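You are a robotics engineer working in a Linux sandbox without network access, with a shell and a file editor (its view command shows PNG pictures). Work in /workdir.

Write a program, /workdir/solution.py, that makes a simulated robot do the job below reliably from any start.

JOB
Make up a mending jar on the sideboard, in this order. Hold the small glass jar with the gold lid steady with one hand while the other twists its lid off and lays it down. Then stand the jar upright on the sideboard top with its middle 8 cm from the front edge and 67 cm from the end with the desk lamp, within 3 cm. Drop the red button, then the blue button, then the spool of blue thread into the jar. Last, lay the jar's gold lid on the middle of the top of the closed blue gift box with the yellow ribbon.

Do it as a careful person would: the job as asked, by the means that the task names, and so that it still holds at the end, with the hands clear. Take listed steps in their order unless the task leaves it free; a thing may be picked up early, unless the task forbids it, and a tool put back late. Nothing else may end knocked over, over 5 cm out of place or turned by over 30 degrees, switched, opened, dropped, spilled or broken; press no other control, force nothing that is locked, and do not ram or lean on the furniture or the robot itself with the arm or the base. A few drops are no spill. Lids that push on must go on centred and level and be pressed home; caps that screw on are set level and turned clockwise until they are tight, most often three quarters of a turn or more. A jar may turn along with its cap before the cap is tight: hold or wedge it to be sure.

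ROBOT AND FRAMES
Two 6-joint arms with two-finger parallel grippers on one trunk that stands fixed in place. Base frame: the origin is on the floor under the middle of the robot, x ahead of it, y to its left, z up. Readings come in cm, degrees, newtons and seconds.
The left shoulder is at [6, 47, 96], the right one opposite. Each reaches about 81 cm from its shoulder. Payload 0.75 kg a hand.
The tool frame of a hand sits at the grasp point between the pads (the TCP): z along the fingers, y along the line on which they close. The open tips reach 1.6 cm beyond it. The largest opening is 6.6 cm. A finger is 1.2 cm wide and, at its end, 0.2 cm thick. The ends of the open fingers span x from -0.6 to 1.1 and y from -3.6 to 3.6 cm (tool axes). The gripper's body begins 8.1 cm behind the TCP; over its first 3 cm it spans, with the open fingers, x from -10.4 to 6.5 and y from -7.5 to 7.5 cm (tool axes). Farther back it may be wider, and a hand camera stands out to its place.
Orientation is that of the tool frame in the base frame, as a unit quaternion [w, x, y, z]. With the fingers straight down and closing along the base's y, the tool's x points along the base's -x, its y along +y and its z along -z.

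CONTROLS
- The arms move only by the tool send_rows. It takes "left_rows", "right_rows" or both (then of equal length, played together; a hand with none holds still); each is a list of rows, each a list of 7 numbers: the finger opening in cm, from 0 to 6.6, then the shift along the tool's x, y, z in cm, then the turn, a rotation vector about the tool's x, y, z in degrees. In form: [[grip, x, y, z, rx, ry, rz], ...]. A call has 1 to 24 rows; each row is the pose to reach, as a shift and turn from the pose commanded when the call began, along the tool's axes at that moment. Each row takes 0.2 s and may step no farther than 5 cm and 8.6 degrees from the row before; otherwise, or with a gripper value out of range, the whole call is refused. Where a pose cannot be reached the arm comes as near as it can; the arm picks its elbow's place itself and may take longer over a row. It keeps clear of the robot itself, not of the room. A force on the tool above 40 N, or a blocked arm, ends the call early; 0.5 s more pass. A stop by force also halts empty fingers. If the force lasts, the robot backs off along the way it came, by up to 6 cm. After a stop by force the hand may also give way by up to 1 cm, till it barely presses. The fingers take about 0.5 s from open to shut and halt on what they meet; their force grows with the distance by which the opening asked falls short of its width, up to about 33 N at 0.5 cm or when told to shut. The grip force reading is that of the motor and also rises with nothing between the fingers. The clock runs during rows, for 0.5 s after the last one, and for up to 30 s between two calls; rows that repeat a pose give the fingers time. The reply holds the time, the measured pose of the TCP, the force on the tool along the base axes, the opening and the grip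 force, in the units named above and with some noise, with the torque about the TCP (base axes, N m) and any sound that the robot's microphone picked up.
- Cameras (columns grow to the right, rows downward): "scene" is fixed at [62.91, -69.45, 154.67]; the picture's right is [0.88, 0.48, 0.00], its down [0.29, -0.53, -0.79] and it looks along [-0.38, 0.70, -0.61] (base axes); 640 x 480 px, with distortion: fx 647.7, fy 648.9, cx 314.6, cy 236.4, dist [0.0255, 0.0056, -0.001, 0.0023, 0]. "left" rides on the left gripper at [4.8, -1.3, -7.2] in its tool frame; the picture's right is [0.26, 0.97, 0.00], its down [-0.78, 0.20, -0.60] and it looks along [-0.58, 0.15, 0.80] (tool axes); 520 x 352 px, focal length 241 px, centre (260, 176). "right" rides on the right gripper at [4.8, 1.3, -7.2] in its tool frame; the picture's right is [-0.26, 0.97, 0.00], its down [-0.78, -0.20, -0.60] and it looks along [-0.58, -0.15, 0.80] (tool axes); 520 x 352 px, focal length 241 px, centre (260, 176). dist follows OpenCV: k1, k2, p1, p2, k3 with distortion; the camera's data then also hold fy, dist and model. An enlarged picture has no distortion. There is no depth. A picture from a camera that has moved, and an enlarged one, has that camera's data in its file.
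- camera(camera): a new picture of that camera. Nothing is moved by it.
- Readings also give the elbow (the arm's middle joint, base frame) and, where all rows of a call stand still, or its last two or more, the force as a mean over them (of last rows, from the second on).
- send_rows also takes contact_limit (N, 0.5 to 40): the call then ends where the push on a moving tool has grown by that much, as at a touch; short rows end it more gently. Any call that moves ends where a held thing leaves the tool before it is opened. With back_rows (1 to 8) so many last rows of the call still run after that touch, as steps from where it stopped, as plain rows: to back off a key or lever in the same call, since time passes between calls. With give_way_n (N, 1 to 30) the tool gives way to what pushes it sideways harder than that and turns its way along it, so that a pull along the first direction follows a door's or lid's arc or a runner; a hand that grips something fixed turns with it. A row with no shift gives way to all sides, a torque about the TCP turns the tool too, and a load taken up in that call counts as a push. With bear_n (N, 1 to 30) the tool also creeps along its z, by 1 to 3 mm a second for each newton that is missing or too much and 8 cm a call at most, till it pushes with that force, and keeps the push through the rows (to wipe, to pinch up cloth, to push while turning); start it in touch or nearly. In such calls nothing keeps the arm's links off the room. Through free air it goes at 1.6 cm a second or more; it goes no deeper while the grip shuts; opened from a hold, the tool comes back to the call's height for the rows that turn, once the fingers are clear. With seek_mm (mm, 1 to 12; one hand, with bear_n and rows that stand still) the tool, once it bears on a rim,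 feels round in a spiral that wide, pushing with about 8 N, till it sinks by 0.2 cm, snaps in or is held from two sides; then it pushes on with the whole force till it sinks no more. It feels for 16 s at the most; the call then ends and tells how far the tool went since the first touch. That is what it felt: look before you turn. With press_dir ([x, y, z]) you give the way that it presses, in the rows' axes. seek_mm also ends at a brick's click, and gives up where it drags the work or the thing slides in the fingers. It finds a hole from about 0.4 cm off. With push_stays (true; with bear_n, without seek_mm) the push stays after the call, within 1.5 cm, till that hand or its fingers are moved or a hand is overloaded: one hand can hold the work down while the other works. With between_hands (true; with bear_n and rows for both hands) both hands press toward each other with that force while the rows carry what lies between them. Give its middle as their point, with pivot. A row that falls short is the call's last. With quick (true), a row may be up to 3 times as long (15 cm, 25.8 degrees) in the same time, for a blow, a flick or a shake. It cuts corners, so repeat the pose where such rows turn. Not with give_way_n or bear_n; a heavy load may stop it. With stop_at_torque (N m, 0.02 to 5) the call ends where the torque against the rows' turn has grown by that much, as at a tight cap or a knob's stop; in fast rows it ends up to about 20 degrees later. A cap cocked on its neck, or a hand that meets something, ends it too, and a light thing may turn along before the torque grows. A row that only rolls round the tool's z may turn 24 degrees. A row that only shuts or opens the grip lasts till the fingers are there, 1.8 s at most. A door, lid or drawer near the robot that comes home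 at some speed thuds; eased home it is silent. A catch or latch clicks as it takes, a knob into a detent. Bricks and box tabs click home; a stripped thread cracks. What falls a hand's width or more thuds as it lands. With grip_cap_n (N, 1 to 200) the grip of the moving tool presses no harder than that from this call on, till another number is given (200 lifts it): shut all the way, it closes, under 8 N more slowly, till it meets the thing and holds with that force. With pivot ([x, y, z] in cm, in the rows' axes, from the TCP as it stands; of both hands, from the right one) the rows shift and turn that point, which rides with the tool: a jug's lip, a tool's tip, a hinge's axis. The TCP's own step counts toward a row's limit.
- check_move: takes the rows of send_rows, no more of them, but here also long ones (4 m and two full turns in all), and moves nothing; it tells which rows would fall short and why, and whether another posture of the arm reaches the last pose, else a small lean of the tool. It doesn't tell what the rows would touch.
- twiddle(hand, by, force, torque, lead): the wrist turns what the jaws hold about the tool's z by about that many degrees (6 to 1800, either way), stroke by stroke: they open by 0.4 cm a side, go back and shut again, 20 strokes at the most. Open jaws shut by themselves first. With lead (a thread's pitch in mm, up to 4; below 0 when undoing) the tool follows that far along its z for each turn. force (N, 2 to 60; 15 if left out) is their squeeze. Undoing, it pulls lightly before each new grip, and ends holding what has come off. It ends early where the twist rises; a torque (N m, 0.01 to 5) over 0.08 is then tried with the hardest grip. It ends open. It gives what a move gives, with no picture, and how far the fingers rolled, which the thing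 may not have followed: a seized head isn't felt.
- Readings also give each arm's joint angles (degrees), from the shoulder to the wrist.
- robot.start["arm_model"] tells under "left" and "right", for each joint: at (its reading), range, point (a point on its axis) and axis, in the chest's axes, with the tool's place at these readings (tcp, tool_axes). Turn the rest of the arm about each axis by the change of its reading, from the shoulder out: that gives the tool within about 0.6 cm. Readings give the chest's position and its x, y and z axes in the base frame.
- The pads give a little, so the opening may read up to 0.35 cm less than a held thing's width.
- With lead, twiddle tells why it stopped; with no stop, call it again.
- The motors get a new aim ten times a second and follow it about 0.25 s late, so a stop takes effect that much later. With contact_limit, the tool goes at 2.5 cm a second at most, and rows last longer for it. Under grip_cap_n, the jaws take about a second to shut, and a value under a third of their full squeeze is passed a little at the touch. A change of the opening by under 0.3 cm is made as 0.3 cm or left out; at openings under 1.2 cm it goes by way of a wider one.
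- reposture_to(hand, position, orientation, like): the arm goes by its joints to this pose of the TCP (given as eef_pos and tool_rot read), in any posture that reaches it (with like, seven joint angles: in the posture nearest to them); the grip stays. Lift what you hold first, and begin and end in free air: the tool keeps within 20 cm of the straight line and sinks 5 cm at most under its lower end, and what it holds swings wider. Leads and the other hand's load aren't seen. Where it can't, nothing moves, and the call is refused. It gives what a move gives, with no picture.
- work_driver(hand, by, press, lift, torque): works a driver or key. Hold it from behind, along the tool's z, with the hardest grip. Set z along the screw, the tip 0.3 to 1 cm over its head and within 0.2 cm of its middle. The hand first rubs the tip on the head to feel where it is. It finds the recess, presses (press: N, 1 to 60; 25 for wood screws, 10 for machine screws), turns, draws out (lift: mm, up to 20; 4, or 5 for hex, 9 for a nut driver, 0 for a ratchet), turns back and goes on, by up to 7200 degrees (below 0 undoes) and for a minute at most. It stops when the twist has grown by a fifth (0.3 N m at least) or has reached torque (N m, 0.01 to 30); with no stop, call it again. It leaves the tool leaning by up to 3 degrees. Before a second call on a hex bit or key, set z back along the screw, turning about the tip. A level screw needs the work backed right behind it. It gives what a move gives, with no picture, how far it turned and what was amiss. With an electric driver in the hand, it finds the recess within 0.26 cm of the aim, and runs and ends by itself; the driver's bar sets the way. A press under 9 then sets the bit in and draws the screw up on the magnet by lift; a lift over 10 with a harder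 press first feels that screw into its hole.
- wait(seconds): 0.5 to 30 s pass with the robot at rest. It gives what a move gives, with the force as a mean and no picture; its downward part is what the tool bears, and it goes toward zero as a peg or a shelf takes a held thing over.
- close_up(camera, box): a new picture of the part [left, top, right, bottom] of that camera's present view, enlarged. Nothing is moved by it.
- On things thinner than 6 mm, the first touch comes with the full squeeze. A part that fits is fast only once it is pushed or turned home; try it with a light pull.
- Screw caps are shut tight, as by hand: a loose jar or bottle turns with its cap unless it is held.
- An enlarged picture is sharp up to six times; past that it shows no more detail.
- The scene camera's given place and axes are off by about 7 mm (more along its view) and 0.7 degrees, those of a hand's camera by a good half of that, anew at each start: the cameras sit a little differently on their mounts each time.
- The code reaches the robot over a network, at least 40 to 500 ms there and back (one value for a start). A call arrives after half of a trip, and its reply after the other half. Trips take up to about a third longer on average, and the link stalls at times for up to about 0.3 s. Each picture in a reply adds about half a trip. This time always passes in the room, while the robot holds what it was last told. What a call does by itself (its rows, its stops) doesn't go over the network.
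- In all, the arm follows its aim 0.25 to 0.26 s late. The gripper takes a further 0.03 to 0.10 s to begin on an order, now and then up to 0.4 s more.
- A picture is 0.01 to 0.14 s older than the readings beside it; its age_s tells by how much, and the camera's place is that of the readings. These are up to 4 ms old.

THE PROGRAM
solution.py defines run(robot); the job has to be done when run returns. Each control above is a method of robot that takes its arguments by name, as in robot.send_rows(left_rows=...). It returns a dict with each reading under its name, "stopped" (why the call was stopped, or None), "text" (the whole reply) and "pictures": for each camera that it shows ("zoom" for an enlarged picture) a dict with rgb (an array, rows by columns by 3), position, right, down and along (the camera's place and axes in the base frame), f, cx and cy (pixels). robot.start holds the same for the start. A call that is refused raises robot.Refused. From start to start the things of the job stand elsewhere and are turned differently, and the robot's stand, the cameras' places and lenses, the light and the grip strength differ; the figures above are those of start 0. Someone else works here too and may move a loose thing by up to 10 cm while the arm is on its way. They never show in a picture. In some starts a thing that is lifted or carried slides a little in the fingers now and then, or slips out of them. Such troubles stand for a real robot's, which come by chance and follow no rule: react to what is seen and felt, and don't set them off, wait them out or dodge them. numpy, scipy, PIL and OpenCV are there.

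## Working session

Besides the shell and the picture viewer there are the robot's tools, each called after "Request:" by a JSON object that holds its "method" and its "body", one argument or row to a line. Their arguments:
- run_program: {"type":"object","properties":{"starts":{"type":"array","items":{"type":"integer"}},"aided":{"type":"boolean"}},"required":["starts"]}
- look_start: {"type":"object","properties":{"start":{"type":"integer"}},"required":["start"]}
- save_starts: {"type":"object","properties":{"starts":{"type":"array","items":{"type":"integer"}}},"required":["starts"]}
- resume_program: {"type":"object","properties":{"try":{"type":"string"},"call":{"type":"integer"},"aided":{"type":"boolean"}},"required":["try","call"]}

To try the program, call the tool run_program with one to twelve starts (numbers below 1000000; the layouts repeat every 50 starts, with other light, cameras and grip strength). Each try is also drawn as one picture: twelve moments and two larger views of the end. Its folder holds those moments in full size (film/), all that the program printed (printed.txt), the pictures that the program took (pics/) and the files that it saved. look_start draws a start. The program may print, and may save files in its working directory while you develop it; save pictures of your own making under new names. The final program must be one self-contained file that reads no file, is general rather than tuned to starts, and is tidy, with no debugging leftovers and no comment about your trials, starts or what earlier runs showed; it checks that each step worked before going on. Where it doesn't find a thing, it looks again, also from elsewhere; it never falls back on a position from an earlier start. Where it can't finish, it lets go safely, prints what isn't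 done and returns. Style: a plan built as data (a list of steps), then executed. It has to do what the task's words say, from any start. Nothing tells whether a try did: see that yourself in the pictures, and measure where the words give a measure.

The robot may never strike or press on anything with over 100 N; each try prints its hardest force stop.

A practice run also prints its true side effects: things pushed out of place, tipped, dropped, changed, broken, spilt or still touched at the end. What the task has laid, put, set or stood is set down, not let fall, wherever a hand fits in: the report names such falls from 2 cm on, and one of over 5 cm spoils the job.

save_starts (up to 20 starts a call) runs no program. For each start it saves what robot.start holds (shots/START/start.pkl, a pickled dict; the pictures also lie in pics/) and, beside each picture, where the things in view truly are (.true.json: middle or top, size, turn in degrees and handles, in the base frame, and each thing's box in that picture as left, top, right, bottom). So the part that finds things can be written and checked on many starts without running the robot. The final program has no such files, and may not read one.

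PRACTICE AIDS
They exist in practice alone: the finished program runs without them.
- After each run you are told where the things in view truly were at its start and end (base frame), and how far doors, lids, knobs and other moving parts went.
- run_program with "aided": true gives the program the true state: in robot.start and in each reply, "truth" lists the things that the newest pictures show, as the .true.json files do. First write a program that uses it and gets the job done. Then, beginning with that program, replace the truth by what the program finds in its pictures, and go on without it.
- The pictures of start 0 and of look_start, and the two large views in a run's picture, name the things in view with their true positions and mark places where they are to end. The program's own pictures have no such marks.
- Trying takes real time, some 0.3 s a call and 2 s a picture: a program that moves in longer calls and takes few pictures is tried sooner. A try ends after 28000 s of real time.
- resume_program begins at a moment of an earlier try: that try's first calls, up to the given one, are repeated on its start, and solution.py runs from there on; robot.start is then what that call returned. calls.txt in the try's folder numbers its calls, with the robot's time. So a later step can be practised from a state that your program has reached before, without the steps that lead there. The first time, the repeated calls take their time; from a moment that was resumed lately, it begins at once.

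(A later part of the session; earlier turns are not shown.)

```bash
cd /workdir; cat src/p5_survey.py src/p6_job.py
```

```text
# ---------------------------------------------------------------- the survey

# Where each hand looks in the survey: the spot from the gift box, and its heading, lean and roll.
SURVEY = {
    "left": [((-8, 30), 45, 25, 0), ((6, -6), 0, 5, -35), ((-6, -10), 40, 25, 0),
             ((-2, -16), -30, 15, 30), ((-8, -22), 0, 25, 0)],
    "right": [((-6, -22), -40, 20, 0), ((-4, -8), 0, 30, 0), ((-8, -12), 30, 25, 35),
              ((2, -12), -15, 30, -35), ((-8, -20), 0, 5, 0)],
}
SURVEY_HEIGHT = 108.0
MAP_STEP = 0.25
LANDMARKS = {"gift box": TOP_Z, "closed jar": TOP_Z + BOW_H, "red button": TOP_Z, "spool": TOP_Z}


def roughly_calibrate(views, things):
    """Correct the arms and cameras so that the things' middles agree in all views."""
    changes = {name: np.zeros(6) for name in things}
    for reach, tolerance in ((9, 4), (3, 1)):
        sightings = []
        for view in views:
            for name, pose in things.items():
                shape = SHAPES[name]
                place, score = search([view], shape, pose[:3, 3] + changes[name][:3], reach)
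                if score > 0.6:
                    sightings.append((view, name, view.project(place + shape.middle)))

        def misfits():
            cameras = {view: view.pose for view in views}
            return np.ravel([view.project(things[name][:3, 3] + changes[name][:3]
                                          + SHAPES[name].middle, cameras[view]) - pixel
                             for view, name, pixel in sightings]) / 3

        owners = list(dict.fromkeys(view.owner for view in views))
        adjust([owner.errors[0] for owner in owners]
               + [(change, (3, 3, 0, 0, 0, 0)) for change in changes.values()], misfits, tolerance)
    return {name: moved(pose, changes[name]) for name, pose in things.items()}


def finely_calibrate(views, things, finger_misfits):
    """Correct the arms and cameras so that the things' outlines agree in all views."""
    changes = {name: np.zeros(6) for name in things}
    unknowns = [(change, (2, 2, 0.3 * (name == "closed jar"), 0, 0, 10 * (name == "gift box")))
                for name, change in changes.items()]
    for owner in dict.fromkeys(view.owner for view in views):
        unknowns += owner.errors

    def misfits():
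        cameras = {view: view.pose for view in views}
        poses = {name: moved(pose, changes[name]) for name, pose in things.items()}
        return np.concatenate([outline.misfit(poses[name], cameras[outline.view]) / 2
                               for name, outline in outlines] + [each() for each in finger_misfits])

    for reach, tolerance in ((0.9, 1.5), (0.5, 0.7), (0.3, 0.4)):
        outlines = [(name, trace(view, SHAPES[name], moved(pose, changes[name]), reach))
                    for name, pose in things.items() for view in views]
        outlines = [(name, outline) for name, outline in outlines if outline.share > 0.2]
        adjust(unknowns, misfits, tolerance)
    return {name: moved(pose, changes[name]) for name, pose in things.items()}


def top_view(views, frame, xs, ys, image_of):
    """Each view's image spread out on the sideboard top over a grid; NaN where it is not seen."""
    points = carry(frame, grid(xs, ys, 0))
    layers = []
    for view in views:
        pixels = view.project(points)
        clear = cv2.erode(view.clear(), np.ones((5, 5)), borderValue=0)
        layers.append(np.where(sample(clear, pixels) > 0.99, sample(image_of(view), pixels), np.nan))
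    return np.array(layers)


def find_border(views, frame, xs, ys, yaws):
    """The line across a frame's x at which the wooden top begins, and how clear it is.

    The line is given as that frame, turned by one of `yaws` and moved onto the line.
    """
    step = xs[1] - xs[0]
    inward = round(1.0 / step)
    best = 0.0, frame
    for yaw in yaws:
        turned = frame @ pose_of(axes=about_z(yaw))
        light = top_view(views, turned, xs, ys, lambda view: np.log(view.smooth[..., 1] + 0.03))
        wood = top_view(views, turned, xs, ys, lambda view: view.colours["wood"])
        change = np.minimum(np.abs(np.gradient(light, step, axis=1)), 0.6)
        seen = np.isfinite(change) & (np.roll(wood, -inward, axis=1) > 0.5)
        strength = np.where(seen, change, 0).sum((0, 2)) / (seen.sum((0, 2)) + len(ys))
        strength = np.convolve(strength, np.hanning(inward + 2) / np.hanning(inward + 2).sum(), "same")
        if strength.max() > best[0]:
            best = strength.max(), turned @ pose_of((xs[strength.argmax()], 0, 0))
    return best[1], best[0]


def find_corner(views, inside):
    """The frame at the top's front corner by the lamp: x toward the back, y away from the top."""
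    front, clear = find_border(views, pose_of(inside), np.arange(-40, -6, 0.2), np.arange(-40, 40, 2.0),
                               np.arange(-10, 10.1, 1.0))
    front, clear = find_border(views, front, np.arange(-2, 3, 0.1), np.arange(-40, 40, 1.0),
                               np.arange(-1, 1.1, 0.25))
    end, also = find_border(views, front @ pose_of(axes=about_z(-90)), np.arange(-90, -15, 0.1),
                            np.arange(1, 25, 0.5), [0])
    return end @ pose_of(axes=about_z(90)), min(clear, also)


def bare_map(views, corner):
    """Places on the top, in the corner's frame, and how surely each has been seen to be bare."""
    xs, ys = np.arange(-2, 44, MAP_STEP), np.arange(-140, 0, MAP_STEP)
    layers = np.nan_to_num(top_view(views, corner, xs, ys, lambda view: view.colours["bare"]))
    return grid(xs, ys, 0), np.sort(layers, axis=0)[-3:].mean(0).astype(np.float32)


def find_footprint(places, bare, depth, width, sides):
    """The middle of a covered patch of that size with bare wood before it and at its `sides`."""
    rows, columns, rim = (round(size / MAP_STEP) for size in (depth, width, 1.5))
    pattern = np.zeros((rows + 2 * rim, columns + 2 * rim), np.float32)
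    pattern[rim:-rim, rim:-rim] = -2.0 / (rows * columns)
    pattern[:rim, rim:-rim] = 1.0 / (rim * columns)
    for side in sides:
        pattern[rim:-rim, slice(-rim, None) if side > 0 else slice(rim)] = 1.0 / (rim * rows * len(sides))
    score = cv2.filter2D(bare, -1, pattern, borderType=cv2.BORDER_CONSTANT) / 2
    score[places[..., 0] + depth / 2 > TOP_DEPTH] = 0
    return places[np.unravel_index(score.argmax(), score.shape)], score.max()


# ---------------------------------------------------------------- what the robot knows and can do

class Workplace:
    """The robot, and what it has seen of the sideboard."""

    def __init__(self, robot):
        self.robot = robot
        self.left, self.right = Arm(robot, "left"), Arm(robot, "right")
        self.left.other, self.right.other = self.right, self.left
        self.scene = FixedCamera()
        self.things = {}  # by name, the pose of the middle of its foot
        self.astray = {}  # by name, where a thing was when it got lost
        self.places = self.bare = None  # the map of the top

    @property
    def arms(self):
        return self.left, self.right

    def look(self, owner):
        name = "scene" if owner is self.scene else owner.side
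        if owner is not self.scene:
            owner.rest()
        return View(self.robot.camera(camera=name)["pictures"][name], owner)

    def standing(self, but=None):
        """The solids of all that stands about, but for one thing."""
        if "corner" not in self.things:
            return [ROBOT_PLATE, Solid(np.eye(4), (22, -90, 0), (90, 90, TOP_Z + 22))]
        return [ROBOT_PLATE] + [solid for name, pose in self.things.items() if name != but
                                for solid in solids_of(name, pose)]

    def ways(self, arm, target):
        """Ways to a pose, as lists of joint angles, from the most direct to the highest."""
        start, end = arm.true_joints, arm.posture(target)
        if end is None:
            return

        def across(first, last):
            pose = arm.forward(last)
            straight = arm.line(first, pose, 2.0)
            if straight and np.abs(np.diff([first] + straight + [last], axis=0)).max() < 9:
                if gap(arm.forward(first), pose)[0] < 40:
                    yield straight
            yield arm.arc(first, last)

        yield from across(start, end)
        low = min(arm.pose[2, 3], target[2, 3])
        for back, rise in sorted(product((0, 6, 12), (0, 1.5, 3, 5, 8, 12, 17, 23, 30)), key=sum)[1:]:
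            high = [arm.drawn_in(shifted(pose, UP * max(min(low + rise, 118) - pose[2, 3], 0)), 57.5)
                    for pose in (backed(arm.pose, back), target)]
            up, down = arm.line(start, high[0], 2.0), arm.line(end, high[1], 2.0)
            if up and down:
                yield from (up + way + down[-2::-1] + [end] for way in across(up[-1], down[-1]))

    def room_along(self, arm, poses):
        """How much room the hand and its load have at each of these poses."""
        points = np.concatenate([hand_points(arm, max(arm.width, arm.grip))]
                                + [solid.skin(1.8) for solid in load_solids(arm, np.eye(4))])
        solids = self.standing() + hand_solids(arm.other) + load_solids(arm.other, arm.other.pose)
        lowest = np.min([carry(pose, points)[:, 2] for pose in poses], axis=1)
        return np.minimum(clearance(poses, points, solids), lowest - TOP_Z)

    def travel(self, arm, target):
        """Take a hand through free air to a pose."""
        options = []
        for way in self.ways(arm, target):
            poses = [arm.pose] + [arm.forward(joints) for joints in way]
            room = self.room_along(arm, poses)
            along = np.r_[0, np.cumsum([np.dot(gap(*pair), (1, 0.2)) for pair in zip(poses, poses[1:])])]
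            wanted = np.minimum(room[0] + 0.1 * along, room[-1] + 0.1 * (along[-1] - along))
            spare = np.min(room - np.minimum(wanted, 1.8 if arm.holds else 2.5))
            options.append((spare, way, room.min() - min(room[0], room[-1], 0.8)))
            if spare > -0.3:
                break
        spare, way, worst = max(options, key=lambda option: option[0], default=(0, None, -1))
        D('travel', arm.side, target[:3, 3], len(options), round(spare, 1), round(worst, 1), way and way[-1].round())
        if worst < -0.3:
            raise Trouble(f"the {arm.side} hand finds no free way")
        if not arm.follow(way):
            raise Trouble(f"the {arm.side} hand was stopped on its way")

    def park(self, arm):
        heading = 55 * arm.sign
        home = pose_of(arm.shoulder + about_z(heading) @ [18, 0, 18], pointing(heading, 0))
        if gap(arm.pose, home)[0] > 4:
            self.travel(arm, home)

    def view_of(self, arm, spot, swing, lean, roll, height=SURVEY_HEIGHT):
        """Take a hand's camera to where it sees a spot clear of the fingers, and look."""
        axes = pointing(arm.heading_to(spot) + swing, lean, roll)
        camera = pose_of(axes=axes) @ arm.camera
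        sight = camera[:3, :3] @ [0, -0.33, 1]
        position = spot + sight * (height + camera[2, 3] - spot[2]) / sight[2] - camera[:3, 3]
        self.travel(arm, arm.drawn_in(pose_of(position, axes)))
        return self.look(arm)

    def hiders(self, name):
        """The corners of things that could be taken for this one, or are held before it."""
        alike = ("gift box", "spool") if name == "blue button" else ()
        poses = {other: self.things[other] for other in alike if other in self.things}
        poses.update({arm.holds: arm.pose @ arm.held_at for arm in self.arms if arm.holds not in (None, name)})
        return [carry(pose, np.concatenate(SHAPES[other].parts)) for other, pose in poses.items()]

    def survey(self):
        """Calibrate both arms and find the sideboard's corner and all that stands on the top."""
        arms = self.arms
        views = [View(self.robot.start["pictures"][name], owner)
                 for name, owner in (("left", self.left), ("right", self.right), ("scene", self.scene))]
        for arm in arms:
            out = (arm.pose[:3, 3] - arm.shoulder) * [1, 1, 0]
            arm.move(shifted(arm.pose, out * (16 / norm(out) - 1) + UP), 3)
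            self.park(arm)
        views.append(self.look(self.scene))
        ahead = np.array([45.0, 0.0, TOP_Z])
        middle, score = search(views[2:], SHAPES["gift box"], ahead, 45)
        if score < 0.5:
            middle = ahead
        for arm in arms:
            views += [self.view_of(arm, middle + (*spot, 0), *posture) for spot, *posture in SURVEY[arm.side]]
            self.park(arm)
        finger_misfits = [find_mount([view for view in views if view.owner is arm]) for arm in arms]
        things = {}
        for name, height in LANDMARKS.items():
            for some in (views[2:4], views):
                place, score = search(some, SHAPES[name], np.r_[middle[:2], height], 45)
                if score > 0.6:
                    things[name] = pose_of(place)
                    break
        self.things = roughly_calibrate(views, things)
        for name in ("gift box", "closed jar", "spool", "red button", "blue button"):
            place, score = search(views, SHAPES[name], np.r_[middle[:2], LANDMARKS.get(name, TOP_Z)], 45,
                                  self.hiders(name))
            D(name, place, round(score, 1))
            if score < 1.2:
                raise Trouble(f"the {name} is nowhere to be seen")
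            self.things[name] = pose_of(place)
        self.things = finely_calibrate(views, self.things, finger_misfits)
        D('calib', self.left.offsets, self.left.mount, self.right.offsets, self.right.mount)
        corner, clear = find_corner(views, self.things["gift box"][:3, 3])
        if clear < 0.1:
            raise Trouble("the sideboard's edges are not to be seen")
        self.things["corner"] = corner
        self.places, self.bare = bare_map(views, corner)
        for name, size, sides in (("cash box", (16.2, 24.2), (-1, 1)), ("till", (33, 34), (1,))):
            place, score = find_footprint(self.places, self.bare, *size, sides)
            D(name, score)
            if score > 0.45:
                self.things[name] = corner @ pose_of(place)
        if "cash box" in self.things:
            self.things["cash box"], _ = fit(views, SHAPES["cash box"], self.things["cash box"],
                                             (1, 1, 0, 0, 0, 2), 1.5)
        D({name: (pose[:3, 3], turn_of(pose)[2].round(1)) for name, pose in self.things.items()}, clear)
```

```bash
cd /workdir; cat src/p7_hands.py
```

```text
# ---------------------------------------------------------------- keeping track of things

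LOOSE = ("red button", "blue button", "spool", "lid", "jar")
SURE, UNSURE = 0.5, 0.25  # shares of an outline that have to be found


def upright(pose):
    return pose[2, 2] > 0.95


def rests(name):
    """The poses in which a thing can come to rest, over the origin."""
    radius, height = CYLINDERS.get(name, (0, 0))
    poses = [np.eye(4)]
    if height > 1:
        lying = pose_of((-SHAPES[name].middle[2], 0, radius), about_y(90))
        poses += [pose_of(axes=about_z(yaw)) @ lying for yaw in range(0, 360, 15)]
    return poses


class Watch(Workplace):
    """Knowing where things are, and finding them again."""

    def holder(self, name):
        return next((arm for arm in self.arms if arm.holds == name), None)

    @property
    def free_arms(self):
        return [arm for arm in self.arms if not arm.holds]

    def where(self, name):
        """The pose of a thing, held or not; one that got lost is looked for first."""
        arm = self.holder(name)
        if arm:
            return arm.pose @ arm.held_at
        if name in self.astray:
            self.hunt(name)
        return self.things[name]

    def lose(self, name, place):
        self.things.pop(name, None)
        self.astray[name] = place

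    def refit(self, views, name, pose):
        """A thing's pose fitted to its outline from a pose close by, and how well it fits."""
        rise = 0.4 if self.holder(name) else 0.2 * (pose[2, 3] > TOP_Z + BOW_H - 1)
        swing = 10 * (name == "gift box" or not upright(pose))
        return fit(views, SHAPES[name], pose, (0.6, 0.6, rise, 0, 0, swing), 0.7, self.hiders(name))

    def spot(self, view, name):
        """A thing's pose in a picture, at its known place or wherever it has been moved nearby."""
        known = self.where(name)
        pose, support = self.refit([view], name, known)
        if support < SURE and not self.holder(name):
            place, score = search([view], SHAPES[name], known[:3, 3], 13, self.hiders(name), known[:3, :3])
            if score > 0.55:
                found = self.refit([view], name, pose_of(place, known[:3, :3]))
                pose, support = found if found[1] > support + 0.1 else (pose, support)
        D('spot', name, pose[:3, 3], pose[:3, 3] - known[:3, 3], round(support, 2), TRUTH(name))
        return pose, support

    def observe(self, view, name):
        """The pose of a thing that has to show in this picture."""
        pose, support = self.spot(view, name)
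        if support < UNSURE:
            if not self.holder(name):
                self.lose(name, pose[:3, 3])
            raise Trouble(f"the {name} is not where it was")
        if not self.holder(name):
            self.things[name] = pose
        return pose

    def notice_moves(self, view, names):
        """Take in which of these things a picture shows at new places; returns whether any."""
        moves = False
        for name in filter(self.things.__contains__, names):
            pose, support = self.spot(view, name)
            if support > SURE and gap(pose, self.things[name])[0] > 1:
                self.things[name], moves = pose, True
        return moves

    def check_grasp(self, view):
        """See how the held thing sits in the fingers; it may have slid or tipped."""
        arm = view.owner
        tips = 8.0 * (SHAPES[arm.holds].height > 1)
        pose, support = None, -1
        for slid in ((0, 0, 0), (0.6, 0, 0), (-0.6, 0, 0), (0, 0, 0.7), (0, 0, -0.5)):
            if support < SURE:
                found = fit([view], SHAPES[arm.holds], view.tool @ shifted(arm.held_at, slid),
                            (0.5, 0.1, 0.4, 0, tips, 0), 0.7, frame=view.tool)
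                pose, support = found if found[1] > support + 0.05 else (pose, support)
        D('grasp', arm.holds, (inverse(view.tool) @ pose)[:3, 3] - arm.held_at[:3, 3], gap(pose, view.tool @ arm.held_at)[1].round(1), round(support, 2), pose[:3, 3], TRUTH(arm.holds))
        if support > UNSURE:
            arm.held_at = inverse(view.tool) @ pose

    def glances(self, place):
        """Pictures of a place from one side after another, by the free hands."""
        for arm in sorted(self.free_arms, key=lambda arm: norm(place - arm.shoulder)):
            arm.grip = OPEN
            if not arm.other.holds:
                self.park(arm.other)
            for posture in ((0, 0, 0), (35, 20, 0), (-35, 20, 0)):
                with suppress(Trouble):
                    yield self.view_of(arm, place, *posture, height=TOP_Z + 24)

    def hunt(self, name):
        """Find a thing that has fallen or been moved, whichever way up it is."""
        last = np.r_[self.astray[name][:2], TOP_Z]
        views = []
        for reach in (20, 50):
            for view in self.glances(last if reach < 50 else self.things["gift box" if "gift box" in self.things else "corner"][:3, 3]):
                views.append(view)
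                found = len(views) % 3 == 0 and self.recognise(views[-6:] + [self.look(self.scene)], name, last, reach)
                if found:
                    self.things[name], = found
                    del self.astray[name]
                    return
        raise Trouble(f"the {name} is nowhere to be seen")

    def recognise(self, views, name, middle, reach):
        """The pose of a thing at rest within reach of a place, in a list that is empty if none shows."""
        shape, hiders, solids = SHAPES[name], self.hiders(name), self.standing()
        guesses = []
        for level in TOP_Z + np.array([0, CASH_H, GIFT_H, BOW_H]):
            for rest in rests(name):
                place, score = search(views, shape, np.r_[middle[:2], level] + rest[:3, 3], reach, hiders, rest[:3, :3])
                under = np.r_[(place - rest[:3, 3])[:2], level]
                if level == TOP_Z or min(solid.distance(under) for solid in solids) < 1:
                    guesses.append((score, pose_of(place, rest[:3, :3])))
        rated = []
        for score, guess in sorted(guesses, key=lambda each: -each[0])[:6]:
            pose, _ = self.refit(views, name, guess)
            outlines = [trace(view, shape, pose, 0.1, hiders) for view in views]
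            rated.append((sum(outline.support(pose) for outline in outlines), pose))
            D('  guess', name, round(score, 2), pose[:3, 3], pose[:3, 2], round(rated[-1][0], 2))
        support, pose = max(rated, key=lambda each: each[0])
        D('recognise', name, pose[:3, 3], pose[:3, 2], round(support, 2), TRUTH(name))
        return [pose] if support > 0.9 else []


# ---------------------------------------------------------------- handling things

@dataclass
class Grip:
    """How a thing is taken: between which heights over its foot, and how the hand may stand."""
    low: float
    high: float
    width: float
    openings: tuple
    leans: tuple = tuple(range(-56, 57, 4))

    def poses(self, thing, lean, step):
        """Tool poses all round a thing, `step` degrees apart, with the pads' middle on its axis."""
        axes = pointing(0, lean)
        pad = PAD @ axes.T
        lowest = pad[:, 2].min()
        x, y, _ = pad[pad[:, 2] < lowest + self.high - self.low].mean(0)
        tool = pose_of((-x, -y, self.low - lowest), axes)
        return [spun(thing, heading) @ tool for heading in range(0, 360, step)]


PAD = np.array([(TIP_X + side * (TIP_HALF + 0.28 * depth), 0, TIP_Z - depth)
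                for depth in np.linspace(0, 2.2, 23) for side in np.linspace(-1, 1, 9)])
BUTTON_GRIP = Grip(0.0, BUTTON_H, 2 * BUTTON_R, (4.4, 3.6))
GRIPS = {"red button": BUTTON_GRIP, "blue button": BUTTON_GRIP,
         "spool": Grip(2.9, SPOOL_H, 2 * SPOOL_R, (4.4, 3.6)),
         "lid": Grip(0.3, LID_H, 2 * LID_R, (OPEN, 6.0)),
         "jar": Grip(2.8, 4.2, 2 * JAR_R, (OPEN,)),
         "closed jar": Grip(2.8, 4.2, 2 * JAR_R, (OPEN,))}
STEADYING_GRIP = Grip(1.6, 4.2, 2 * JAR_R, (OPEN,), leans=(-85,))
ENOUGH_ROOM, LEAST_ROOM = 1.6, 0.1
FAR_LOOK, NEAR_LOOK = 7.0, 2.5


@dataclass
class Stance:
    """A pose of a hand at a thing, and the direction in which the hand comes and goes."""
    arm: Arm
    pose: np.ndarray
    openings: tuple  # of the fingers, open and on the thing
    room: float
    cost: float
    way_out: np.ndarray = None

    @property
    def merit(self):
        return min(self.room, ENOUGH_ROOM) - self.cost

    def out(self, distance):
        return shifted(self.pose, distance * self.way_out)


def stances_at(arm, options, openings, solids, near=None):
    """Those of the (pose, cost) options that the hand reaches and has room at."""
    tips = finger_slices(openings[0])[:, 0].reshape(-1, 3)
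    options = [(pose, cost + arm.strain(pose, near)) for pose, cost in options]
    options = [(pose, cost) for pose, cost in options
               if cost < np.inf and carry(pose, tips)[:, 2].min() > TOP_Z - 0.3]
    rooms = clearance([pose for pose, _ in options], hand_points(arm, *openings), solids) if options else []
    return [Stance(arm, pose, openings, room, cost)
            for (pose, cost), room in zip(options, rooms) if room > LEAST_ROOM]


def best_stance(stances, solids):
    """The best of these stances, given its best way out; None if none has a free one."""
    best = None
    for stance in sorted(stances, key=lambda each: -each.merit)[:150]:
        if best and best.merit >= stance.merit:
            break
        points, back = hand_points(stance.arm, stance.openings[0]), -stance.pose[:3, 2]
        ways = [(0, back), (0.05, UP), (0.02, back + UP), (0.15, back * [2.5, 2.5, 1])]
        sideways = back[2] < 0.3  # such a hand has another one over it when it lets go
        for cost, way in ways[:1] if sideways and stance.arm.holds else ways:
            option = replace(stance, way_out=way / norm(way), cost=stance.cost + cost)
            poses = [option.out(distance) for distance in (0.7, 1.5, 2.5, 4, 5.5, FAR_LOOK)]
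            option.room = min(stance.room, clearance(poses, points, solids).min())
            if (option.room > LEAST_ROOM and (best is None or option.merit > best.merit)
                    and stance.arm.strain(poses[-1]) < np.inf):
                best = option
    return best


def levelled(arm, goal):
    """The tool pose that has the held thing upright at a goal, turned as it is now."""
    axes = (arm.pose @ arm.held_at)[:3, :3]
    return pose_of(goal[:3, 3], turn(np.degrees(np.cross(axes[:, 2], UP))) @ axes) @ inverse(arm.held_at)


class Hands(Watch):
    """Picking things up and putting them down. Goals are (pose of the thing, cost) pairs."""

    def obstacles(self, name):
        """What a hand at a thing has to keep clear of; idle hands are got out of the way."""
        solids = self.standing(but=name)
        for arm in self.arms:
            if arm.holds not in (None, name):
                solids += hand_solids(arm) + load_solids(arm, arm.pose)
        return solids

    def plan_grasp(self, name, start, goals, arms, grip):
        """The best stance from which to take a thing and bring it to one of the goals."""
        there, giver = self.obstacles(name), self.holder(name)
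        here = there + (hand_solids(giver) if giver else [])
        stances = []
        for arm, lean in product(arms, grip.leans):
            options = [(pose, cost) for goal, cost in goals for pose in grip.poses(goal, lean, 20)]
            ends = stances_at(arm, options, grip.openings[-1:], there)
            if ends:
                end = max(ends, key=lambda each: each.merit)
                onward = ENOUGH_ROOM - end.merit + 0.004 * abs(lean)
                for narrower, opening in enumerate(grip.openings):
                    options = [(pose, onward + 0.2 * narrower) for pose in grip.poses(start, lean, 5)]
                    stances += stances_at(arm, options, (opening, grip.width), here, arm.posture(end.pose))
        return best_stance(stances, here)

    def plan_release(self, arm, goals, opening):
        """The best stance that has the held thing at one of the goals."""
        solids, tool = self.obstacles(arm.holds), inverse(arm.held_at)
        options = [(spun(goal, heading) @ tool, cost) for goal, cost in goals for heading in range(0, 360, 10)]
        stance = best_stance(stances_at(arm, options, (opening,), solids, arm.true_joints), solids)
        D('release', arm.holds, stance and (stance.pose[:3, 3], round(stance.room, 1), round(stance.cost, 2), stance.way_out))
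        if stance is None:
            raise Trouble(f"the {arm.side} hand cannot bring the {arm.holds} where it has to go")
        return stance

    def free_spots(self, name, keep_off):
        """Goals on the bare top with room for a thing, away from a point, the nearest first."""
        places = self.places[::6, ::6].reshape(-1, 3)
        room = cv2.distanceTransform((self.bare > 0.5).astype(np.uint8), cv2.DIST_L2, 5) * MAP_STEP
        room = np.minimum(room[::6, ::6].ravel(), np.minimum(places[:, 0], TOP_DEPTH - places[:, 0]) - 1.5)
        places = carry(self.things["corner"], places)
        for solid in self.standing(but=name):
            room = np.minimum(room, solid.distance(places + 0.2 * UP))
        room = np.minimum(room, norm((places - keep_off)[:, :2]) - JAR_R - 2) - CYLINDERS[name][0]
        costs = 0.3 * np.maximum(3 - room, 0) + 0.02 * norm(places - self.where(name)[:3, 3])
        return [(pose_of(places[k]), costs[k]) for k in np.argsort(costs) if room[k] > 0.8]

    def close_in(self, stance, name):
        """Bring the hand close to a thing, moving the stance to where its camera sees the thing."""
        arm, planned = stance.arm, self.where(name)
        if not arm.other.holds:
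            self.park(arm.other)
        arm.grip = stance.openings[0]
        self.travel(arm, stance.out(FAR_LOOK))
        seen = planned
        for distance in (FAR_LOOK, NEAR_LOOK):
            arm.settle(stance.out(distance), within=0.12 * distance)
            view = self.look(arm)
            try:
                before, seen = seen, self.observe(view, name)
                if gap(seen, planned)[0] > 1.5:
                    raise Trouble(f"the {name} has been moved")
                if distance == FAR_LOOK and self.notice_moves(view, set(LOOSE) - {name}):
                    raise Trouble("things have been moved")
            except Trouble:
                arm.move(stance.out(FAR_LOOK))
                raise
            stance.pose = seen @ inverse(before) @ stance.pose
        return seen

    def pick(self, name, goals, arms=None, grip=None):
        """Take a thing from where it stands, or from the other hand; returns the hand, if one can."""
        grip, giver = grip or GRIPS[name], self.holder(name)
        stance = self.plan_grasp(name, self.where(name), goals, arms or self.free_arms, grip)
        D('pick', name, stance and (stance.arm.side, stance.pose[:3, 3], np.degrees(np.arccos(-stance.pose[2, 2])).round(), stance.openings[0], round(stance.room, 1), round(stance.cost, 2), stance.way_out))
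        if stance is None:
            return None
        arm, seen = stance.arm, self.close_in(stance, name)
        if grip.low == 0:
            arm.touch_down(stance.pose)
        else:
            arm.settle(stance.pose, 0.7)
        held_at = inverse(arm.pose) @ seen
        held_at[1, 3] = 0
        width = arm.set_grip(0)
        D('width', width, arm.pose[:3, 3] - stance.pose[:3, 3])
        if not -0.6 < width - grip.width < 0.3:
            self.let_go(arm, stance.openings[0], stance.way_out)
            raise Trouble(f"the fingers have missed the {name}")
        self.things.pop(name, None)
        arm.holds, arm.held_at, arm.held_width = name, held_at, width
        if giver:
            self.let_go(giver, OPEN, -giver.pose[:3, 2])
            self.park(giver)
        else:
            self.lift(arm, stance)
        self.check_grasp(self.look(arm))
        return arm

    def lift(self, arm, stance):
        """Raise the held thing a little: straight up, unless there is more room the way the hand came."""
        def room(way):
            return self.room_along(arm, [shifted(stance.pose, share * way) for share in (0.6, 1)]).min()

        slanted = 2 * stance.way_out / max(stance.way_out[2], 0.3)
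        way = slanted if room(slanted) > room(2 * UP) + 0.1 else 2 * UP
        arm.settle(shifted(stance.pose, way), 0.7, within=0.5)

    def let_go(self, arm, opening, way_out):
        arm.holds = None
        arm.set_grip(opening)
        start = arm.pose
        arm.move(shifted(start, NEAR_LOOK * way_out), 0.8)
        arm.move(arm.drawn_in(shifted(start, FAR_LOOK * way_out), 58))

    def hover(self, arm, goals, opening, height):
        """Bring the held thing over the best of the goals; returns the stance and that goal's pose."""
        stance = self.plan_release(arm, goals, opening)
        if not arm.other.holds:
            self.park(arm.other)
        self.travel(arm, shifted(stance.pose, height * UP))
        arm.settle(shifted(stance.pose, height * UP), within=0.4)
        return stance, stance.pose @ arm.held_at

    def set_down(self, arm, goals, on=None):
        """Set the held thing down at the best of the goals, which lie on the top or `on` a thing."""
        name = arm.holds
        opening = min(GRIPS[name].width + 1.2, OPEN)
        stance, goal = self.hover(arm, goals, opening, 2.0)
        view = self.look(arm)
        self.check_grasp(view)
        if self.notice_moves(self.look(self.scene), [on]) if on else self.notice_moves(view, LOOSE):
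            raise Trouble("things have been moved")
        arm.touch_down(levelled(arm, goal))
        self.things[name] = pose_of(np.r_[self.where(name)[:2, 3], goal[2, 3]])
        self.let_go(arm, opening, stance.way_out)
        self.observe(self.look(arm), name)
```

```bash
cd /workdir; cat src/p8_plan.py; cat dev/hook.py dev/build.sh dev/d.sh dev/r.py dev/off.py dev/sub.py dev/resume.sh dev/restore.py dev/truth.py
```

```text
# ---------------------------------------------------------------- the job

JAR_FROM_FRONT, JAR_FROM_END, JAR_TOLERANCE = 8.0, 67.0, 3.0
STROKE, THREAD_RISE = 290, 0.5  # one twist of the wrist, and how far the lid rises in it


class Job(Hands):
    """The steps of the job. Each may be begun again after a trouble."""

    @property
    def jar_spot(self):
        return carry(self.things["corner"], (JAR_FROM_FRONT, -JAR_FROM_END, 0))

    def twisting_pose(self, jar):
        """The right hand's pose on the lid of a closed jar, at the start of a stroke."""
        tilt = turn(np.degrees(np.cross(UP, jar[:3, 2])))
        axes = tilt @ pointing(self.right.heading_to(jar[:3, 3]), 0, STROKE / 2)
        return pose_of(carry(jar, UP * (CLOSED_JAR_H - LID_H + 0.25 + TIP_Z)), axes)

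    def stations(self):
        """Places low over the top at which the right hand can twist the lid, with their costs."""
        corner, options = self.things["corner"], []
        for depth in (6, 9, 12):
            for height in (11, 13, 15):
                for along in np.arange(0, 40, 2.0):
                    jar = corner @ pose_of((depth, -JAR_FROM_END - along, height))
                    if self.right.stretch(backed(self.twisting_pose(jar), 5)) < 56.5:
                        options.append((jar, 0.03 * along + 0.05 * height - 0.06 * depth))
                        break
        return options

    def stands_at(self, name, place, tolerance):
        """Whether a thing stands upright on its own at a place."""
        pose = self.where(name)
        return not self.holder(name) and upright(pose) and norm(pose[:3, 3] - place) < tolerance

    def fetch(self, name, goals, arms=None, grip=None):
        """Get a thing into a hand that can take it to a goal, by way of a nearer spot if need be."""
        arm = self.holder(name)
        if arm and arm in (arms or self.arms):
            return arm
        arm = self.pick(name, goals, arms, grip)
        if arm is None and not self.holder(name):
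            self.relay(name, goals, arms or self.free_arms)
            arm = self.pick(name, goals, arms, grip)
        if arm is None:
            raise Trouble(f"no hand can get at the {name}")
        return arm

    def relay(self, name, goals, arms):
        """Move a thing to a free spot from which one of these hands can take it to a goal."""
        end, tried = goals[0][0], []
        for spot, _ in sorted(self.free_spots(name, self.jar_spot), key=lambda each: each[1] + 0.03 * gap(each[0], end)[0]):
            if len(tried) < 10 and all(gap(spot, other)[0] > 3.5 for other in tried):
                tried.append(spot)
                onward = self.plan_grasp(name, spot, goals, arms, GRIPS[name])
                arm = onward and onward.room > 0.6 and self.pick(name, [(spot, 0)])
                if arm:
                    self.set_down(arm, [(spot, 0)])
                    return

    def hold_jar(self):
        """Take the closed jar from the side and hold it where the other hand gets at its lid."""
        name, stations = "closed jar", self.stations()
        if not self.left.holds and not self.pick(name, stations, [self.left], STEADYING_GRIP):
            self.hover(self.fetch(name, stations, [self.right]), stations, OPEN, 0)
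            self.fetch(name, stations, [self.left], STEADYING_GRIP)
        self.hover(self.left, stations, OPEN, 0)
        self.check_grasp(self.look(self.left))

    def twist_lid_off(self):
        left, right = self.left, self.right
        if left.holds != "closed jar":
            self.hold_jar()
        right.grip = OPEN
        seen = self.where("closed jar")
        self.travel(right, backed(self.twisting_pose(seen), 5))
        for distance in (5, NEAR_LOOK):
            right.settle(backed(self.twisting_pose(seen), distance), within=0.4)
            seen = self.observe(self.look(right), "closed jar")
        right.settle(self.twisting_pose(seen), 0.7)
        lid_at = inverse(right.pose) @ seen @ pose_of(UP * (CLOSED_JAR_H - LID_H))
        width = right.set_grip(0)
        off = abs(width - 2 * LID_R) < 0.5 and right.roll(-STROKE, THREAD_RISE) and self.lid_comes_away()
        if not off:
            self.let_go(right, OPEN, -right.pose[:3, 2])
            raise Trouble("the lid is still on")
        left.holds = "jar"
        right.holds, right.held_at, right.held_width = "lid", lid_at, width
        right.settle(backed(right.pose, 2), within=0.5)
        self.check_grasp(self.look(right))

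    def lid_comes_away(self):
        """Pull lightly at the lid and feel whether the jar stays behind."""
        start, jar = self.right.pose, self.left.pose
        self.right.move(backed(start, 1.8), 0.3)
        D('apart', (self.right.pose - start)[2, 3], (self.left.pose - jar)[2, 3])
        if (self.right.pose - start)[2, 3] - (self.left.pose - jar)[2, 3] > 0.8:
            return True
        self.right.move(start, 0.5)
        return False

    def put_aside(self, name):
        """Set a thing down on a free spot of the top, clear of where the jar is to stand."""
        spots = self.free_spots(name, self.jar_spot)[:30]
        self.set_down(self.fetch(name, spots[:6]), spots)

    def lay_lid_down(self):
        if self.holder("lid"):
            self.put_aside("lid")
        self.where("lid")

    def stand_jar(self):
        spot = self.jar_spot
        if self.stands_at("jar", spot, JAR_TOLERANCE - 0.8):
            return
        for name in set(LOOSE) & set(self.things) - {"jar"}:
            if norm((self.things[name][:3, 3] - spot)[:2]) < JAR_R + CYLINDERS[name][0] + 0.3:
                self.put_aside(name)
        others = [solid for name in LOOSE[:-1] if name in self.things for solid in solids_of(name, self.things[name])]
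        places = [spot, *(spot + ring(1.0, 0, 6))]
        rooms = [min([3.0] + [solid.distance(place) - JAR_R for solid in others]) for place in places]
        goals = [(pose_of(place), 0.4 * norm(place - spot) - 0.5 * room) for place, room in zip(places, rooms) if room > 0.2]
        self.set_down(self.fetch("jar", goals, [self.right] if self.left.holds else None), goals)
        if not self.stands_at("jar", spot, JAR_TOLERANCE - 0.8):
            raise Trouble("the jar is not on its spot")

    def shows_in_jar(self, view, name):
        """Whether a picture shows a thing's colour where it would lie in the jar."""
        heights = (4.0, 4.8, 5.6) if name == "spool" else (0.7, 1.2, 1.8)
        points = np.concatenate([ring(radius, z, 8) for radius in (0.5, 1.2) for z in heights])
        pixels = view.project(carry(self.observe(view, "jar"), points))
        share = sample(view.colours[SHAPES[name].colour], pixels).mean()
        D('in jar', name, round(share, 2))
        return share > (0.35 if name == "spool" else 0.15)

    def drop_in_jar(self, name):
        if name not in self.astray or not self.shows_in_jar(next(self.glances(self.where("jar")[:3, 3])), name):
            arm = self.release_over_jar(name)
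            if not self.shows_in_jar(self.look(arm), name):
                raise Trouble(f"the {name} does not show in the jar")
        self.stand_jar()
        del self.astray[name]

    def release_over_jar(self, name):
        """Hold a thing in the jar's mouth, as low as the fingers go, and let it go."""
        grip, before = GRIPS[name], self.where("jar")
        goals = [(shifted(before, UP * (JAR_H + 1.6 - grip.low)), 0)]
        arm = self.fetch(name, goals)
        self.hover(arm, goals, grip.openings[-1], grip.low)
        view = self.look(arm)
        self.check_grasp(view)
        jar = self.observe(view, "jar")
        if gap(jar, before)[0] > 1.5:
            raise Trouble("the jar has been moved")
        target = levelled(arm, shifted(jar, UP * JAR_H))
        tips = carry(target, finger_slices(arm.width)[:, 0])[..., 2].min()
        arm.settle(shifted(target, 0.8 * UP), 0.7)
        arm.settle(shifted(target, UP * (jar[2, 3] + JAR_H + 0.4 - tips)), 0.7)
        self.lose(name, jar[:3, 3])
        self.let_go(arm, grip.openings[-1] + 0.4, UP)
        return arm

    def lay_lid_on_box(self):
        self.notice_moves(self.look(self.scene), ["gift box"])
        goal = shifted(self.where("gift box"), BOW_H * UP)
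        if not self.stands_at("lid", goal[:3, 3], 1.2):
            self.set_down(self.fetch("lid", [(goal, 0)]), [(goal, 0)], on="gift box")
        if not self.stands_at("lid", goal[:3, 3], 1.2):
            raise Trouble("the lid is not on the middle of the box")

    def withdraw(self):
        for arm in self.arms:
            self.park(arm)
        D(self.look(self.scene) and '')

    def give_up(self):
        """Set down what the hands still hold and draw them clear."""
        for arm in (self.right, self.left):
            with suppress(Trouble, self.robot.Refused):
                if arm.holds:
                    bow = shifted(self.where("gift box"), BOW_H * UP)
                    self.set_down(arm, self.free_spots(arm.holds, self.jar_spot)[:30] + [(bow, 3)])
            with suppress(Trouble, self.robot.Refused):
                if not arm.holds:
                    self.park(arm)


PLAN = [
    ("survey the sideboard", Job.survey, ()),
    ("hold the jar steady", Job.hold_jar, ()),
    ("twist its lid off", Job.twist_lid_off, ()),
    ("lay the lid down", Job.lay_lid_down, ()),
    ("stand the jar on its spot", Job.stand_jar, ()),
    ("drop the red button into the jar", Job.drop_in_jar, ("red button",)),
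    ("drop the blue button into the jar", Job.drop_in_jar, ("blue button",)),
    ("drop the spool into the jar", Job.drop_in_jar, ("spool",)),
    ("lay the lid on the gift box", Job.lay_lid_on_box, ()),
    ("draw the hands clear", Job.withdraw, ()),
]
ATTEMPTS = 5


def execute(job, plan):
    for done, (what, step, arguments) in enumerate(plan):
        for _ in range(ATTEMPTS):
            try:
                D('==', what, SNAP(job, what))
                step(job, *arguments)
                break
            except (Trouble, job.robot.Refused) as trouble:
                print(f"{what}: {trouble}")
                D('TROUBLE', trouble, len(job.robot.log))
                if isinstance(trouble, Slip):
                    job.lose(trouble.name, trouble.place)
        else:
            job.give_up()
            print("Not done:", "; ".join(what for what, _, _ in plan[done:]))
            return


def run(robot):
    execute(Job(robot), PLAN)


# ---- DEV ONLY
import pickle as _pickle, time as _time, traceback as _tb
np.set_printoptions(precision=2, suppress=True, linewidth=200)
class _Rec:
    def __init__(s, robot):
        s._r = robot; s.start = robot.start; s.Refused = robot.Refused; s.log = []; s.truth = {}
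        s._note(robot.start)
    def _note(s, r):
        for t in r.get('truth') or []:
            s.truth.setdefault(t['name'], []).append(t)
    def __getattr__(s, name):
        f = getattr(s._r, name)
        def g(**kw):
            r = f(**kw); s.log.append((name, kw, r)); s._note(r)
            if r.get('stopped'): D('STOP', len(s.log), name, r['stopped'])
            return r
        return g
_LINES = []
def D(*a):
    _LINES.append(' '.join(str(x) for x in a))
_run = run
def run(robot):
    rec = _Rec(robot); t = _time.process_time()
    globals()['REC'] = rec
    try:
        _run(rec)
    except Exception:
        D(_tb.format_exc()); print(_tb.format_exc()[-200:])
    finally:
        D('cpu', round(_time.process_time() - t), 'calls', len(rec.log))
        open('dbg.txt', 'w').write('\n'.join(_LINES) + '\n')
        _pickle.dump((robot.start, rec.log), open('rec.pkl', 'wb')); _pickle.dump(_SNAPS, open('snaps.pkl', 'wb'))
def TRUTH(name):
    key = {'red button': 'coat button', 'blue button': 'coat button', 'spool': 'thread spool', 'lid': 'small honey jar lid', 'jar': 'small honey jar', 'closed jar': 'small honey jar', 'gift box': 'gift box'}[name]
    for _, _, r in REC.log[::-1]:
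        if r.get('pictures'):
            return [(t['centre'][:2], t['foot_top_z'][0], t['tilt']) for t in r.get('truth') or [] if t['name'] == key]

_SNAPS = []
def SNAP(job, what):
    import copy
    arms = {a.side: {k: v for k, v in a.__dict__.items() if k not in ('robot', 'other', 'errors')} for a in (job.left, job.right)}
    rest = {k: v for k, v in job.__dict__.items() if k not in ('robot', 'left', 'right', 'scene', 'places')}
    if rest['bare'] is not None: rest['bare'] = rest['bare'].astype(np.float16)
    _SNAPS.append(copy.deepcopy((what, len(REC.log) + globals().get('CALL0', 0), arms, job.scene.mount, rest)))
    return _SNAPS[-1][1]
#!/bin/bash
# build.sh [final | extra files]  -> solution.py
cd /workdir
if [ "$1" = final ]; then cat src/p*.py | python3 dev/strip.py > solution.py; else cat src/p*.py "$@" dev/hook.py > solution.py; fi
python3 -m py_compile solution.py && wc -l solution.py
#!/bin/bash
# d.sh run [from-pattern]
grep -v '   settle' /workdir/runs/$1/dbg.txt | sed -n "/${2:-== hold}/,\$p" | sed -E 's/np.float(64|32)//g; s/array//g; s/ +/ /g' | cut -c1-${3:-190}
# summary of runs: r.py NNN
import sys,glob,pickle,re,numpy as np
for d in sorted(glob.glob(f'/workdir/runs/{sys.argv[1]}_start*'),key=lambda d:int(d.split('start')[1])):
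    L=open(d+'/dbg.txt').read().split('\n');step=''
    out=[]
    for l in L:
        if l.startswith('=='): step=l[3:18]
        if l.startswith(('TROUBLE','STOP','Traceback')): out.append(f'[{step}] '+l[:90])
    rooms=[(m[1][:4],m[2],float(m[3])) for l in L if (m:=re.match(r"pick (.*) \('(.).*\d, np.float\d+\((.*?)\), np.float\d+\(.*\), array",l))]
    print(d.split('/')[-1],L[-2],' '.join(f'{a}:{b}{c}' for a,b,c in rooms));[print('   ',o) for o in out[:8]]
# offline harness
import sys,pickle,glob,json,os,time
sys.path.insert(0,'/workdir/dev'); from mont import mont; from truth import *
for f in sorted(glob.glob('/workdir/src/p*.py')): exec(compile(open(f).read(),f,'exec'))
np.set_printoptions(precision=2,suppress=True,linewidth=200)
class Fake:
    def __init__(s,st): s.start=st
def start_of(s): return pickle.load(open(f'/workdir/shots/{s}/start.pkl','rb'))
def draw(view,outs=(),pts=(),k=1.):
    im=cv2.resize(view.rgb[...,::-1],None,fx=k,fy=k,interpolation=cv2.INTER_CUBIC).copy()
    for o in outs:
        for u in o.pixels: cv2.circle(im,tuple(int(v) for v in (u*k-.5)*16),12,(0,255,0),-1,cv2.LINE_AA,4)
    for U in pts:
        for u in np.clip(U,-1e3,3e3): cv2.circle(im,tuple(int(v) for v in (u*k-.5)*16),12,(255,0,255),-1,cv2.LINE_AA,4)
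    return im
def D(*a): print(*a)
def load(run):
    """views of a recorded run"""
    st,log=pickle.load(open(f'/workdir/runs/{run}/rec.pkl','rb'));rb=Fake(st)
    own={'left':Arm(rb,'left'),'right':Arm(rb,'right'),'scene':FixedCamera()}
    views=[View(st['pictures'][c],own[c]) for c in own]
    for v in views: v.call=0;v.truth=st.get('truth')
    for i,(n,kw,r) in enumerate(log):
        if 'left_eef_pos' in r: own['left'].read(r);own['right'].read(r)
        for k,p in (r.get('pictures') or {}).items():
            v=View(p,own[kw['camera']]);v.call=i+1;v.truth=r.get('truth');views.append(v)
    return own,views,log
def TRUTH(n): return ''

def SNAP(*a): return ''
exec(open('/workdir/dev/restore.py').read())
def job_at(run,call=None):
    snaps=pickle.load(open(f'/workdir/runs/{run}/snaps.pkl','rb'))
    return restore(None,snaps[-1] if call is None else [s for s in snaps if s[1]==call][0])
def views_of(run):
    """job (last snapshot) and all views of a run, calibrated; view.call = call number"""
    job=job_at(run);st,log=pickle.load(open(f'/workdir/runs/{run}/rec.pkl','rb'));own={'left':job.left,'right':job.right,'scene':job.scene};views=[]
    for i,(n,kw,r) in enumerate(log):
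        if 'left_eef_pos' in r: job.left.read(r);job.right.read(r)
        for k,p in (r.get('pictures') or {}).items():
            v=View(p,own[kw['camera']]);v.call=i+1;v.truth=r.get('truth');views.append(v)
    return job,views
def sub(f,a,b,n=1):
    f='/workdir/src/'+{'g':'p1_geometry','a':'p2_arm','v':'p3_vision','r':'p4_room','s':'p5_survey','j':'p6_job','h':'p7_hands','p':'p8_plan'}.get(f,f)+'.py'
    s=open(f).read(); assert a in s,(f,a); open(f,'w').write(s.replace(a,b,n))
def between(f,a,b,new):
    f='/workdir/src/'+{'g':'p1_geometry','a':'p2_arm','v':'p3_vision','r':'p4_room','s':'p5_survey','j':'p6_job','h':'p7_hands','p':'p8_plan'}.get(f,f)+'.py'
    s=open(f).read(); i=s.index(a); k=s.index(b,i+1) if b else len(s); open(f,'w').write(s[:i]+new+s[k:])
#!/bin/bash
# resume.sh run call -> solution.py that goes on from the snapshot taken at that call
cd /workdir
python3 - "$1" "$2" <<'P'
import sys,pickle,zlib,base64
snap=[s for s in pickle.load(open(f'runs/{sys.argv[1]}/snaps.pkl','rb')) if s[1]==int(sys.argv[2])][0]
blob=base64.b64encode(zlib.compress(pickle.dumps(snap))).decode()
open('dev/_res.py','w').write(open('dev/restore.py').read()+f"""
CALL0 = {snap[1]}
def run(robot):
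    import pickle,zlib,base64
    snap = pickle.loads(zlib.decompress(base64.b64decode('{blob}')))
    execute(restore(robot, snap), PLAN[[p[0] for p in PLAN].index(snap[0]):])
""")
P
dev/build.sh dev/_res.py

def restore(robot, snap):
    what, call, arms, mount, rest = snap
    job = Job.__new__(Job); job.__dict__.update(rest); job.robot = robot
    for side, d in arms.items():
        a = Arm.__new__(Arm); a.__dict__.update(d); a.robot = robot; setattr(job, side, a)
        a.errors = [(a.offsets, (1.2, 0.6, 0.6, 3, 3, 3)), (a.mount, (0.35, 0.35, 0.6, 0.35, 0.35, 0.35))]
    job.left.other, job.right.other = job.right, job.left
    job.scene = FixedCamera(); job.scene.mount[:] = mount
    if job.bare is not None:
        job.bare = job.bare.astype(np.float32); job.places = grid(np.arange(-2, 44, MAP_STEP), np.arange(-140, 0, MAP_STEP), 0)
    return job
import json,pickle,numpy as np
def layout(s):
    T={}
    for c in ['scene','left','right']:
        for t in json.load(open(f'/workdir/shots/{s}/pics/000_{c}.true.json'))['things']:
            T[(t['name'],tuple(t.get('centre',t.get('top'))))]=t
    J=np.array([k[1] for k in T if k[0]=='small honey jar'][0])
    B=[np.array(k[1]) for k in T if k[0]=='coat button']
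    return dict(J=J,red=B[0],blue=B[1],spool=np.array([k[1] for k in T if k[0]=='thread spool'][0]))
STARTS=[s for s in range(30) if s!=18]
```

```bash
cd /workdir; python3 dev/r.py 018; dev/d.sh 018_start2 '== drop the red' 220
```

```text
018_start0 cpu 24 calls 278 clos:l1.5 jar:r1.0 red :r1.7 blue:r2.7 spoo:r3.4 lid:r1.8 lid:l1.0
018_start1 cpu 23 calls 244 clos:l1.6 jar:r1.4 red :l1.7 blue:r0.1 spoo:r3.3 lid:r2.3
018_start2 cpu 19 calls 136 clos:l1.6 jar:r1.6 red :r1.1
    [drop the red bu] TROUBLE the right hand finds no free way 123
    [drop the red bu] TROUBLE the right hand finds no free way 123
    [drop the red bu] TROUBLE the right hand finds no free way 123
    [drop the red bu] TROUBLE the right hand finds no free way 123
    [drop the red bu] TROUBLE the right hand finds no free way 123
== drop the red button into the jar 110
pick red button ('right', ([ 41. , -13.38, 81.72]), (16.0), 4.4, (1.1), (0.31), ([-0.27, -0.07, 0.96]))
travel right [ 39.14 -13.88 88.44] 3 0.1 1.8 [ 49. 20. 99. -12. 48. 41.]
spot red button [ 40.96 -13.35 80. ] [-0.03 0.03 0. ] 1.0 [([41.3, -13.3], 80.0, 0), ([39.8, -5.1], 80.0, 0)]
spot jar [31.59 -1.68 80. ] [0. 0. 0.] 0.0 [([31.9, -1.5], 80.0, 0)]
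spot blue button [39.51 -5.23 80. ] [-0.01 -0.05 0. ] 1.0 [([41.3, -13.3], 80.0, 0), ([39.8, -5.1], 80.0, 0)]
spot spool [ 29.61 -11.43 80. ] [0. 0. 0.] 0.0 [([29.9, -11.4], 80.0, 0)]
spot lid [ 37.52 -25.23 80. ] [-0.21 0.16 0. ] 0.35 [([37.9, -25.4], 80.0, 0)]
spot red button [ 40.9 -13.33 80. ] [-0.06 0.02 0. ] 1.0 [([41.3, -13.3], 80.0, 0), ([39.8, -5.1], 80.0, 0)]
 touch 0.35 [ 0.08 0.03 -0.06]
width 2.64 [ 0.05 0.09 -0.03]
grasp red button [ 0.05 0.04 -0.06] 0.0 0.63 [ 40.72 -13.31 81.74] [([41.2, -13.3], 81.7, 0), ([39.8, -5.1], 80.0, 0)]
release red button (([31.72, -1.57, 89.61]), (1.5), (0.13), ([-0.16, -0.23, 0.96]))
travel right [31.72 -1.57 89.61] 54 -0.5 -0.4 [61. 27. 85. -2. 52. 7.]
TROUBLE the right hand finds no free way 123
== drop the red button into the jar 123
release red button (([31.72, -1.57, 89.61]), (1.5), (0.13), ([-0.16, -0.23, 0.96]))
travel right [31.72 -1.57 89.61] 54 -0.5 -0.4 [61. 27. 85. -2. 52. 7.]
TROUBLE the right hand finds no free way 123
== drop the red button into the jar 123
release red button (([31.72, -1.57, 89.61]), (1.5), (0.13), ([-0.16, -0.23, 0.96]))
travel right [31.72 -1.57 89.61] 54 -0.5 -0.4 [61. 27. 85. -2. 52. 7.]
TROUBLE the right hand finds no free way 123
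== drop the red button into the jar 123
release red button (([31.72, -1.57, 89.61]), (1.5), (0.13), ([-0.16, -0.23, 0.96]))
travel right [31.72 -1.57 89.61] 54 -0.5 -0.4 [61. 27. 85. -2. 52. 7.]
TROUBLE the right hand finds no free way 123
== drop the red button into the jar 123
release red button (([31.72, -1.57, 89.61]), (1.5), (0.13), ([-0.16, -0.23, 0.96]))
travel right [31.72 -1.57 89.61] 54 -0.5 -0.4 [61. 27. 85. -2. 52. 7.]
TROUBLE the right hand finds no free way 123
release red button (([ 36.61, -17.74, 81.61]), (1.7), (0.26), ([-0.25, -0.12, 0.96]))
travel right [ 36.61 -17.74 83.61] 1 -0.1 0.0 [ 46. 18. 114. -11. 34. 30.]
grasp red button [ 0.01 0.01 -0.02] 0.0 0.68 [ 36.36 -17.83 82.17] [([36.8, -17.7], 82.1, 0), ([39.8, -5.1], 80.0, 0)]
spot blue button [39.52 -5.18 80. ] [0. 0. 0.] 0.0 [([36.8, -17.7], 82.1, 0), ([39.8, -5.1], 80.0, 0)]
spot spool [ 29.61 -11.43 80. ] [0. 0. 0.] 0.0 [([29.9, -11.4], 80.0, 0)]
spot lid [ 37.51 -25.32 80. ] [-0.22 0.08 0. ] 0.87 [([37.9, -25.4], 80.0, 0)]
spot jar [31.59 -1.68 80. ] [0. 0. 0.] 0.0 [([31.9, -1.5], 80.0, 0)]
 touch 0.35 [0.16 0.14 0.13]
spot red button [ 36.87 -17.51 80. ] [0.22 0.02 0. ] 1.0 [([37.1, -17.5], 80.0, 0), ([39.8, -5.1], 80.0, 0)]
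travel right [ 16.32 -32.25 114. ] 1 2.5 4.2 [ 55. -31. 103. -0. 108. 0.]
cpu 19 calls 136
```

```bash
cd /workdir; ls runs/018_start2 runs/018_start2/film; cat runs/018_start2/printed.txt
```

```text
runs/018_start2:
calls.txt
dbg.txt
film
film.png
pics
printed.txt
rec.pkl
snaps.pkl
solution.py

runs/018_start2/film:
00_0s.png
01_11s.png
02_24s.png
03_41s.png
04_53s.png
05_82s.png
06_98s.png
07_120s.png
08_137s.png
09_163s.png
10_181s.png
11_206s.png
drop the red button into the jar: the right hand finds no free way
drop the red button into the jar: the right hand finds no free way
drop the red button into the jar: the right hand finds no free way
drop the red button into the jar: the right hand finds no free way
drop the red button into the jar: the right hand finds no free way
Not done: drop the red button into the jar; drop the blue button into the jar; drop the spool into the jar; lay the lid on the gift box; draw the hands clear
```

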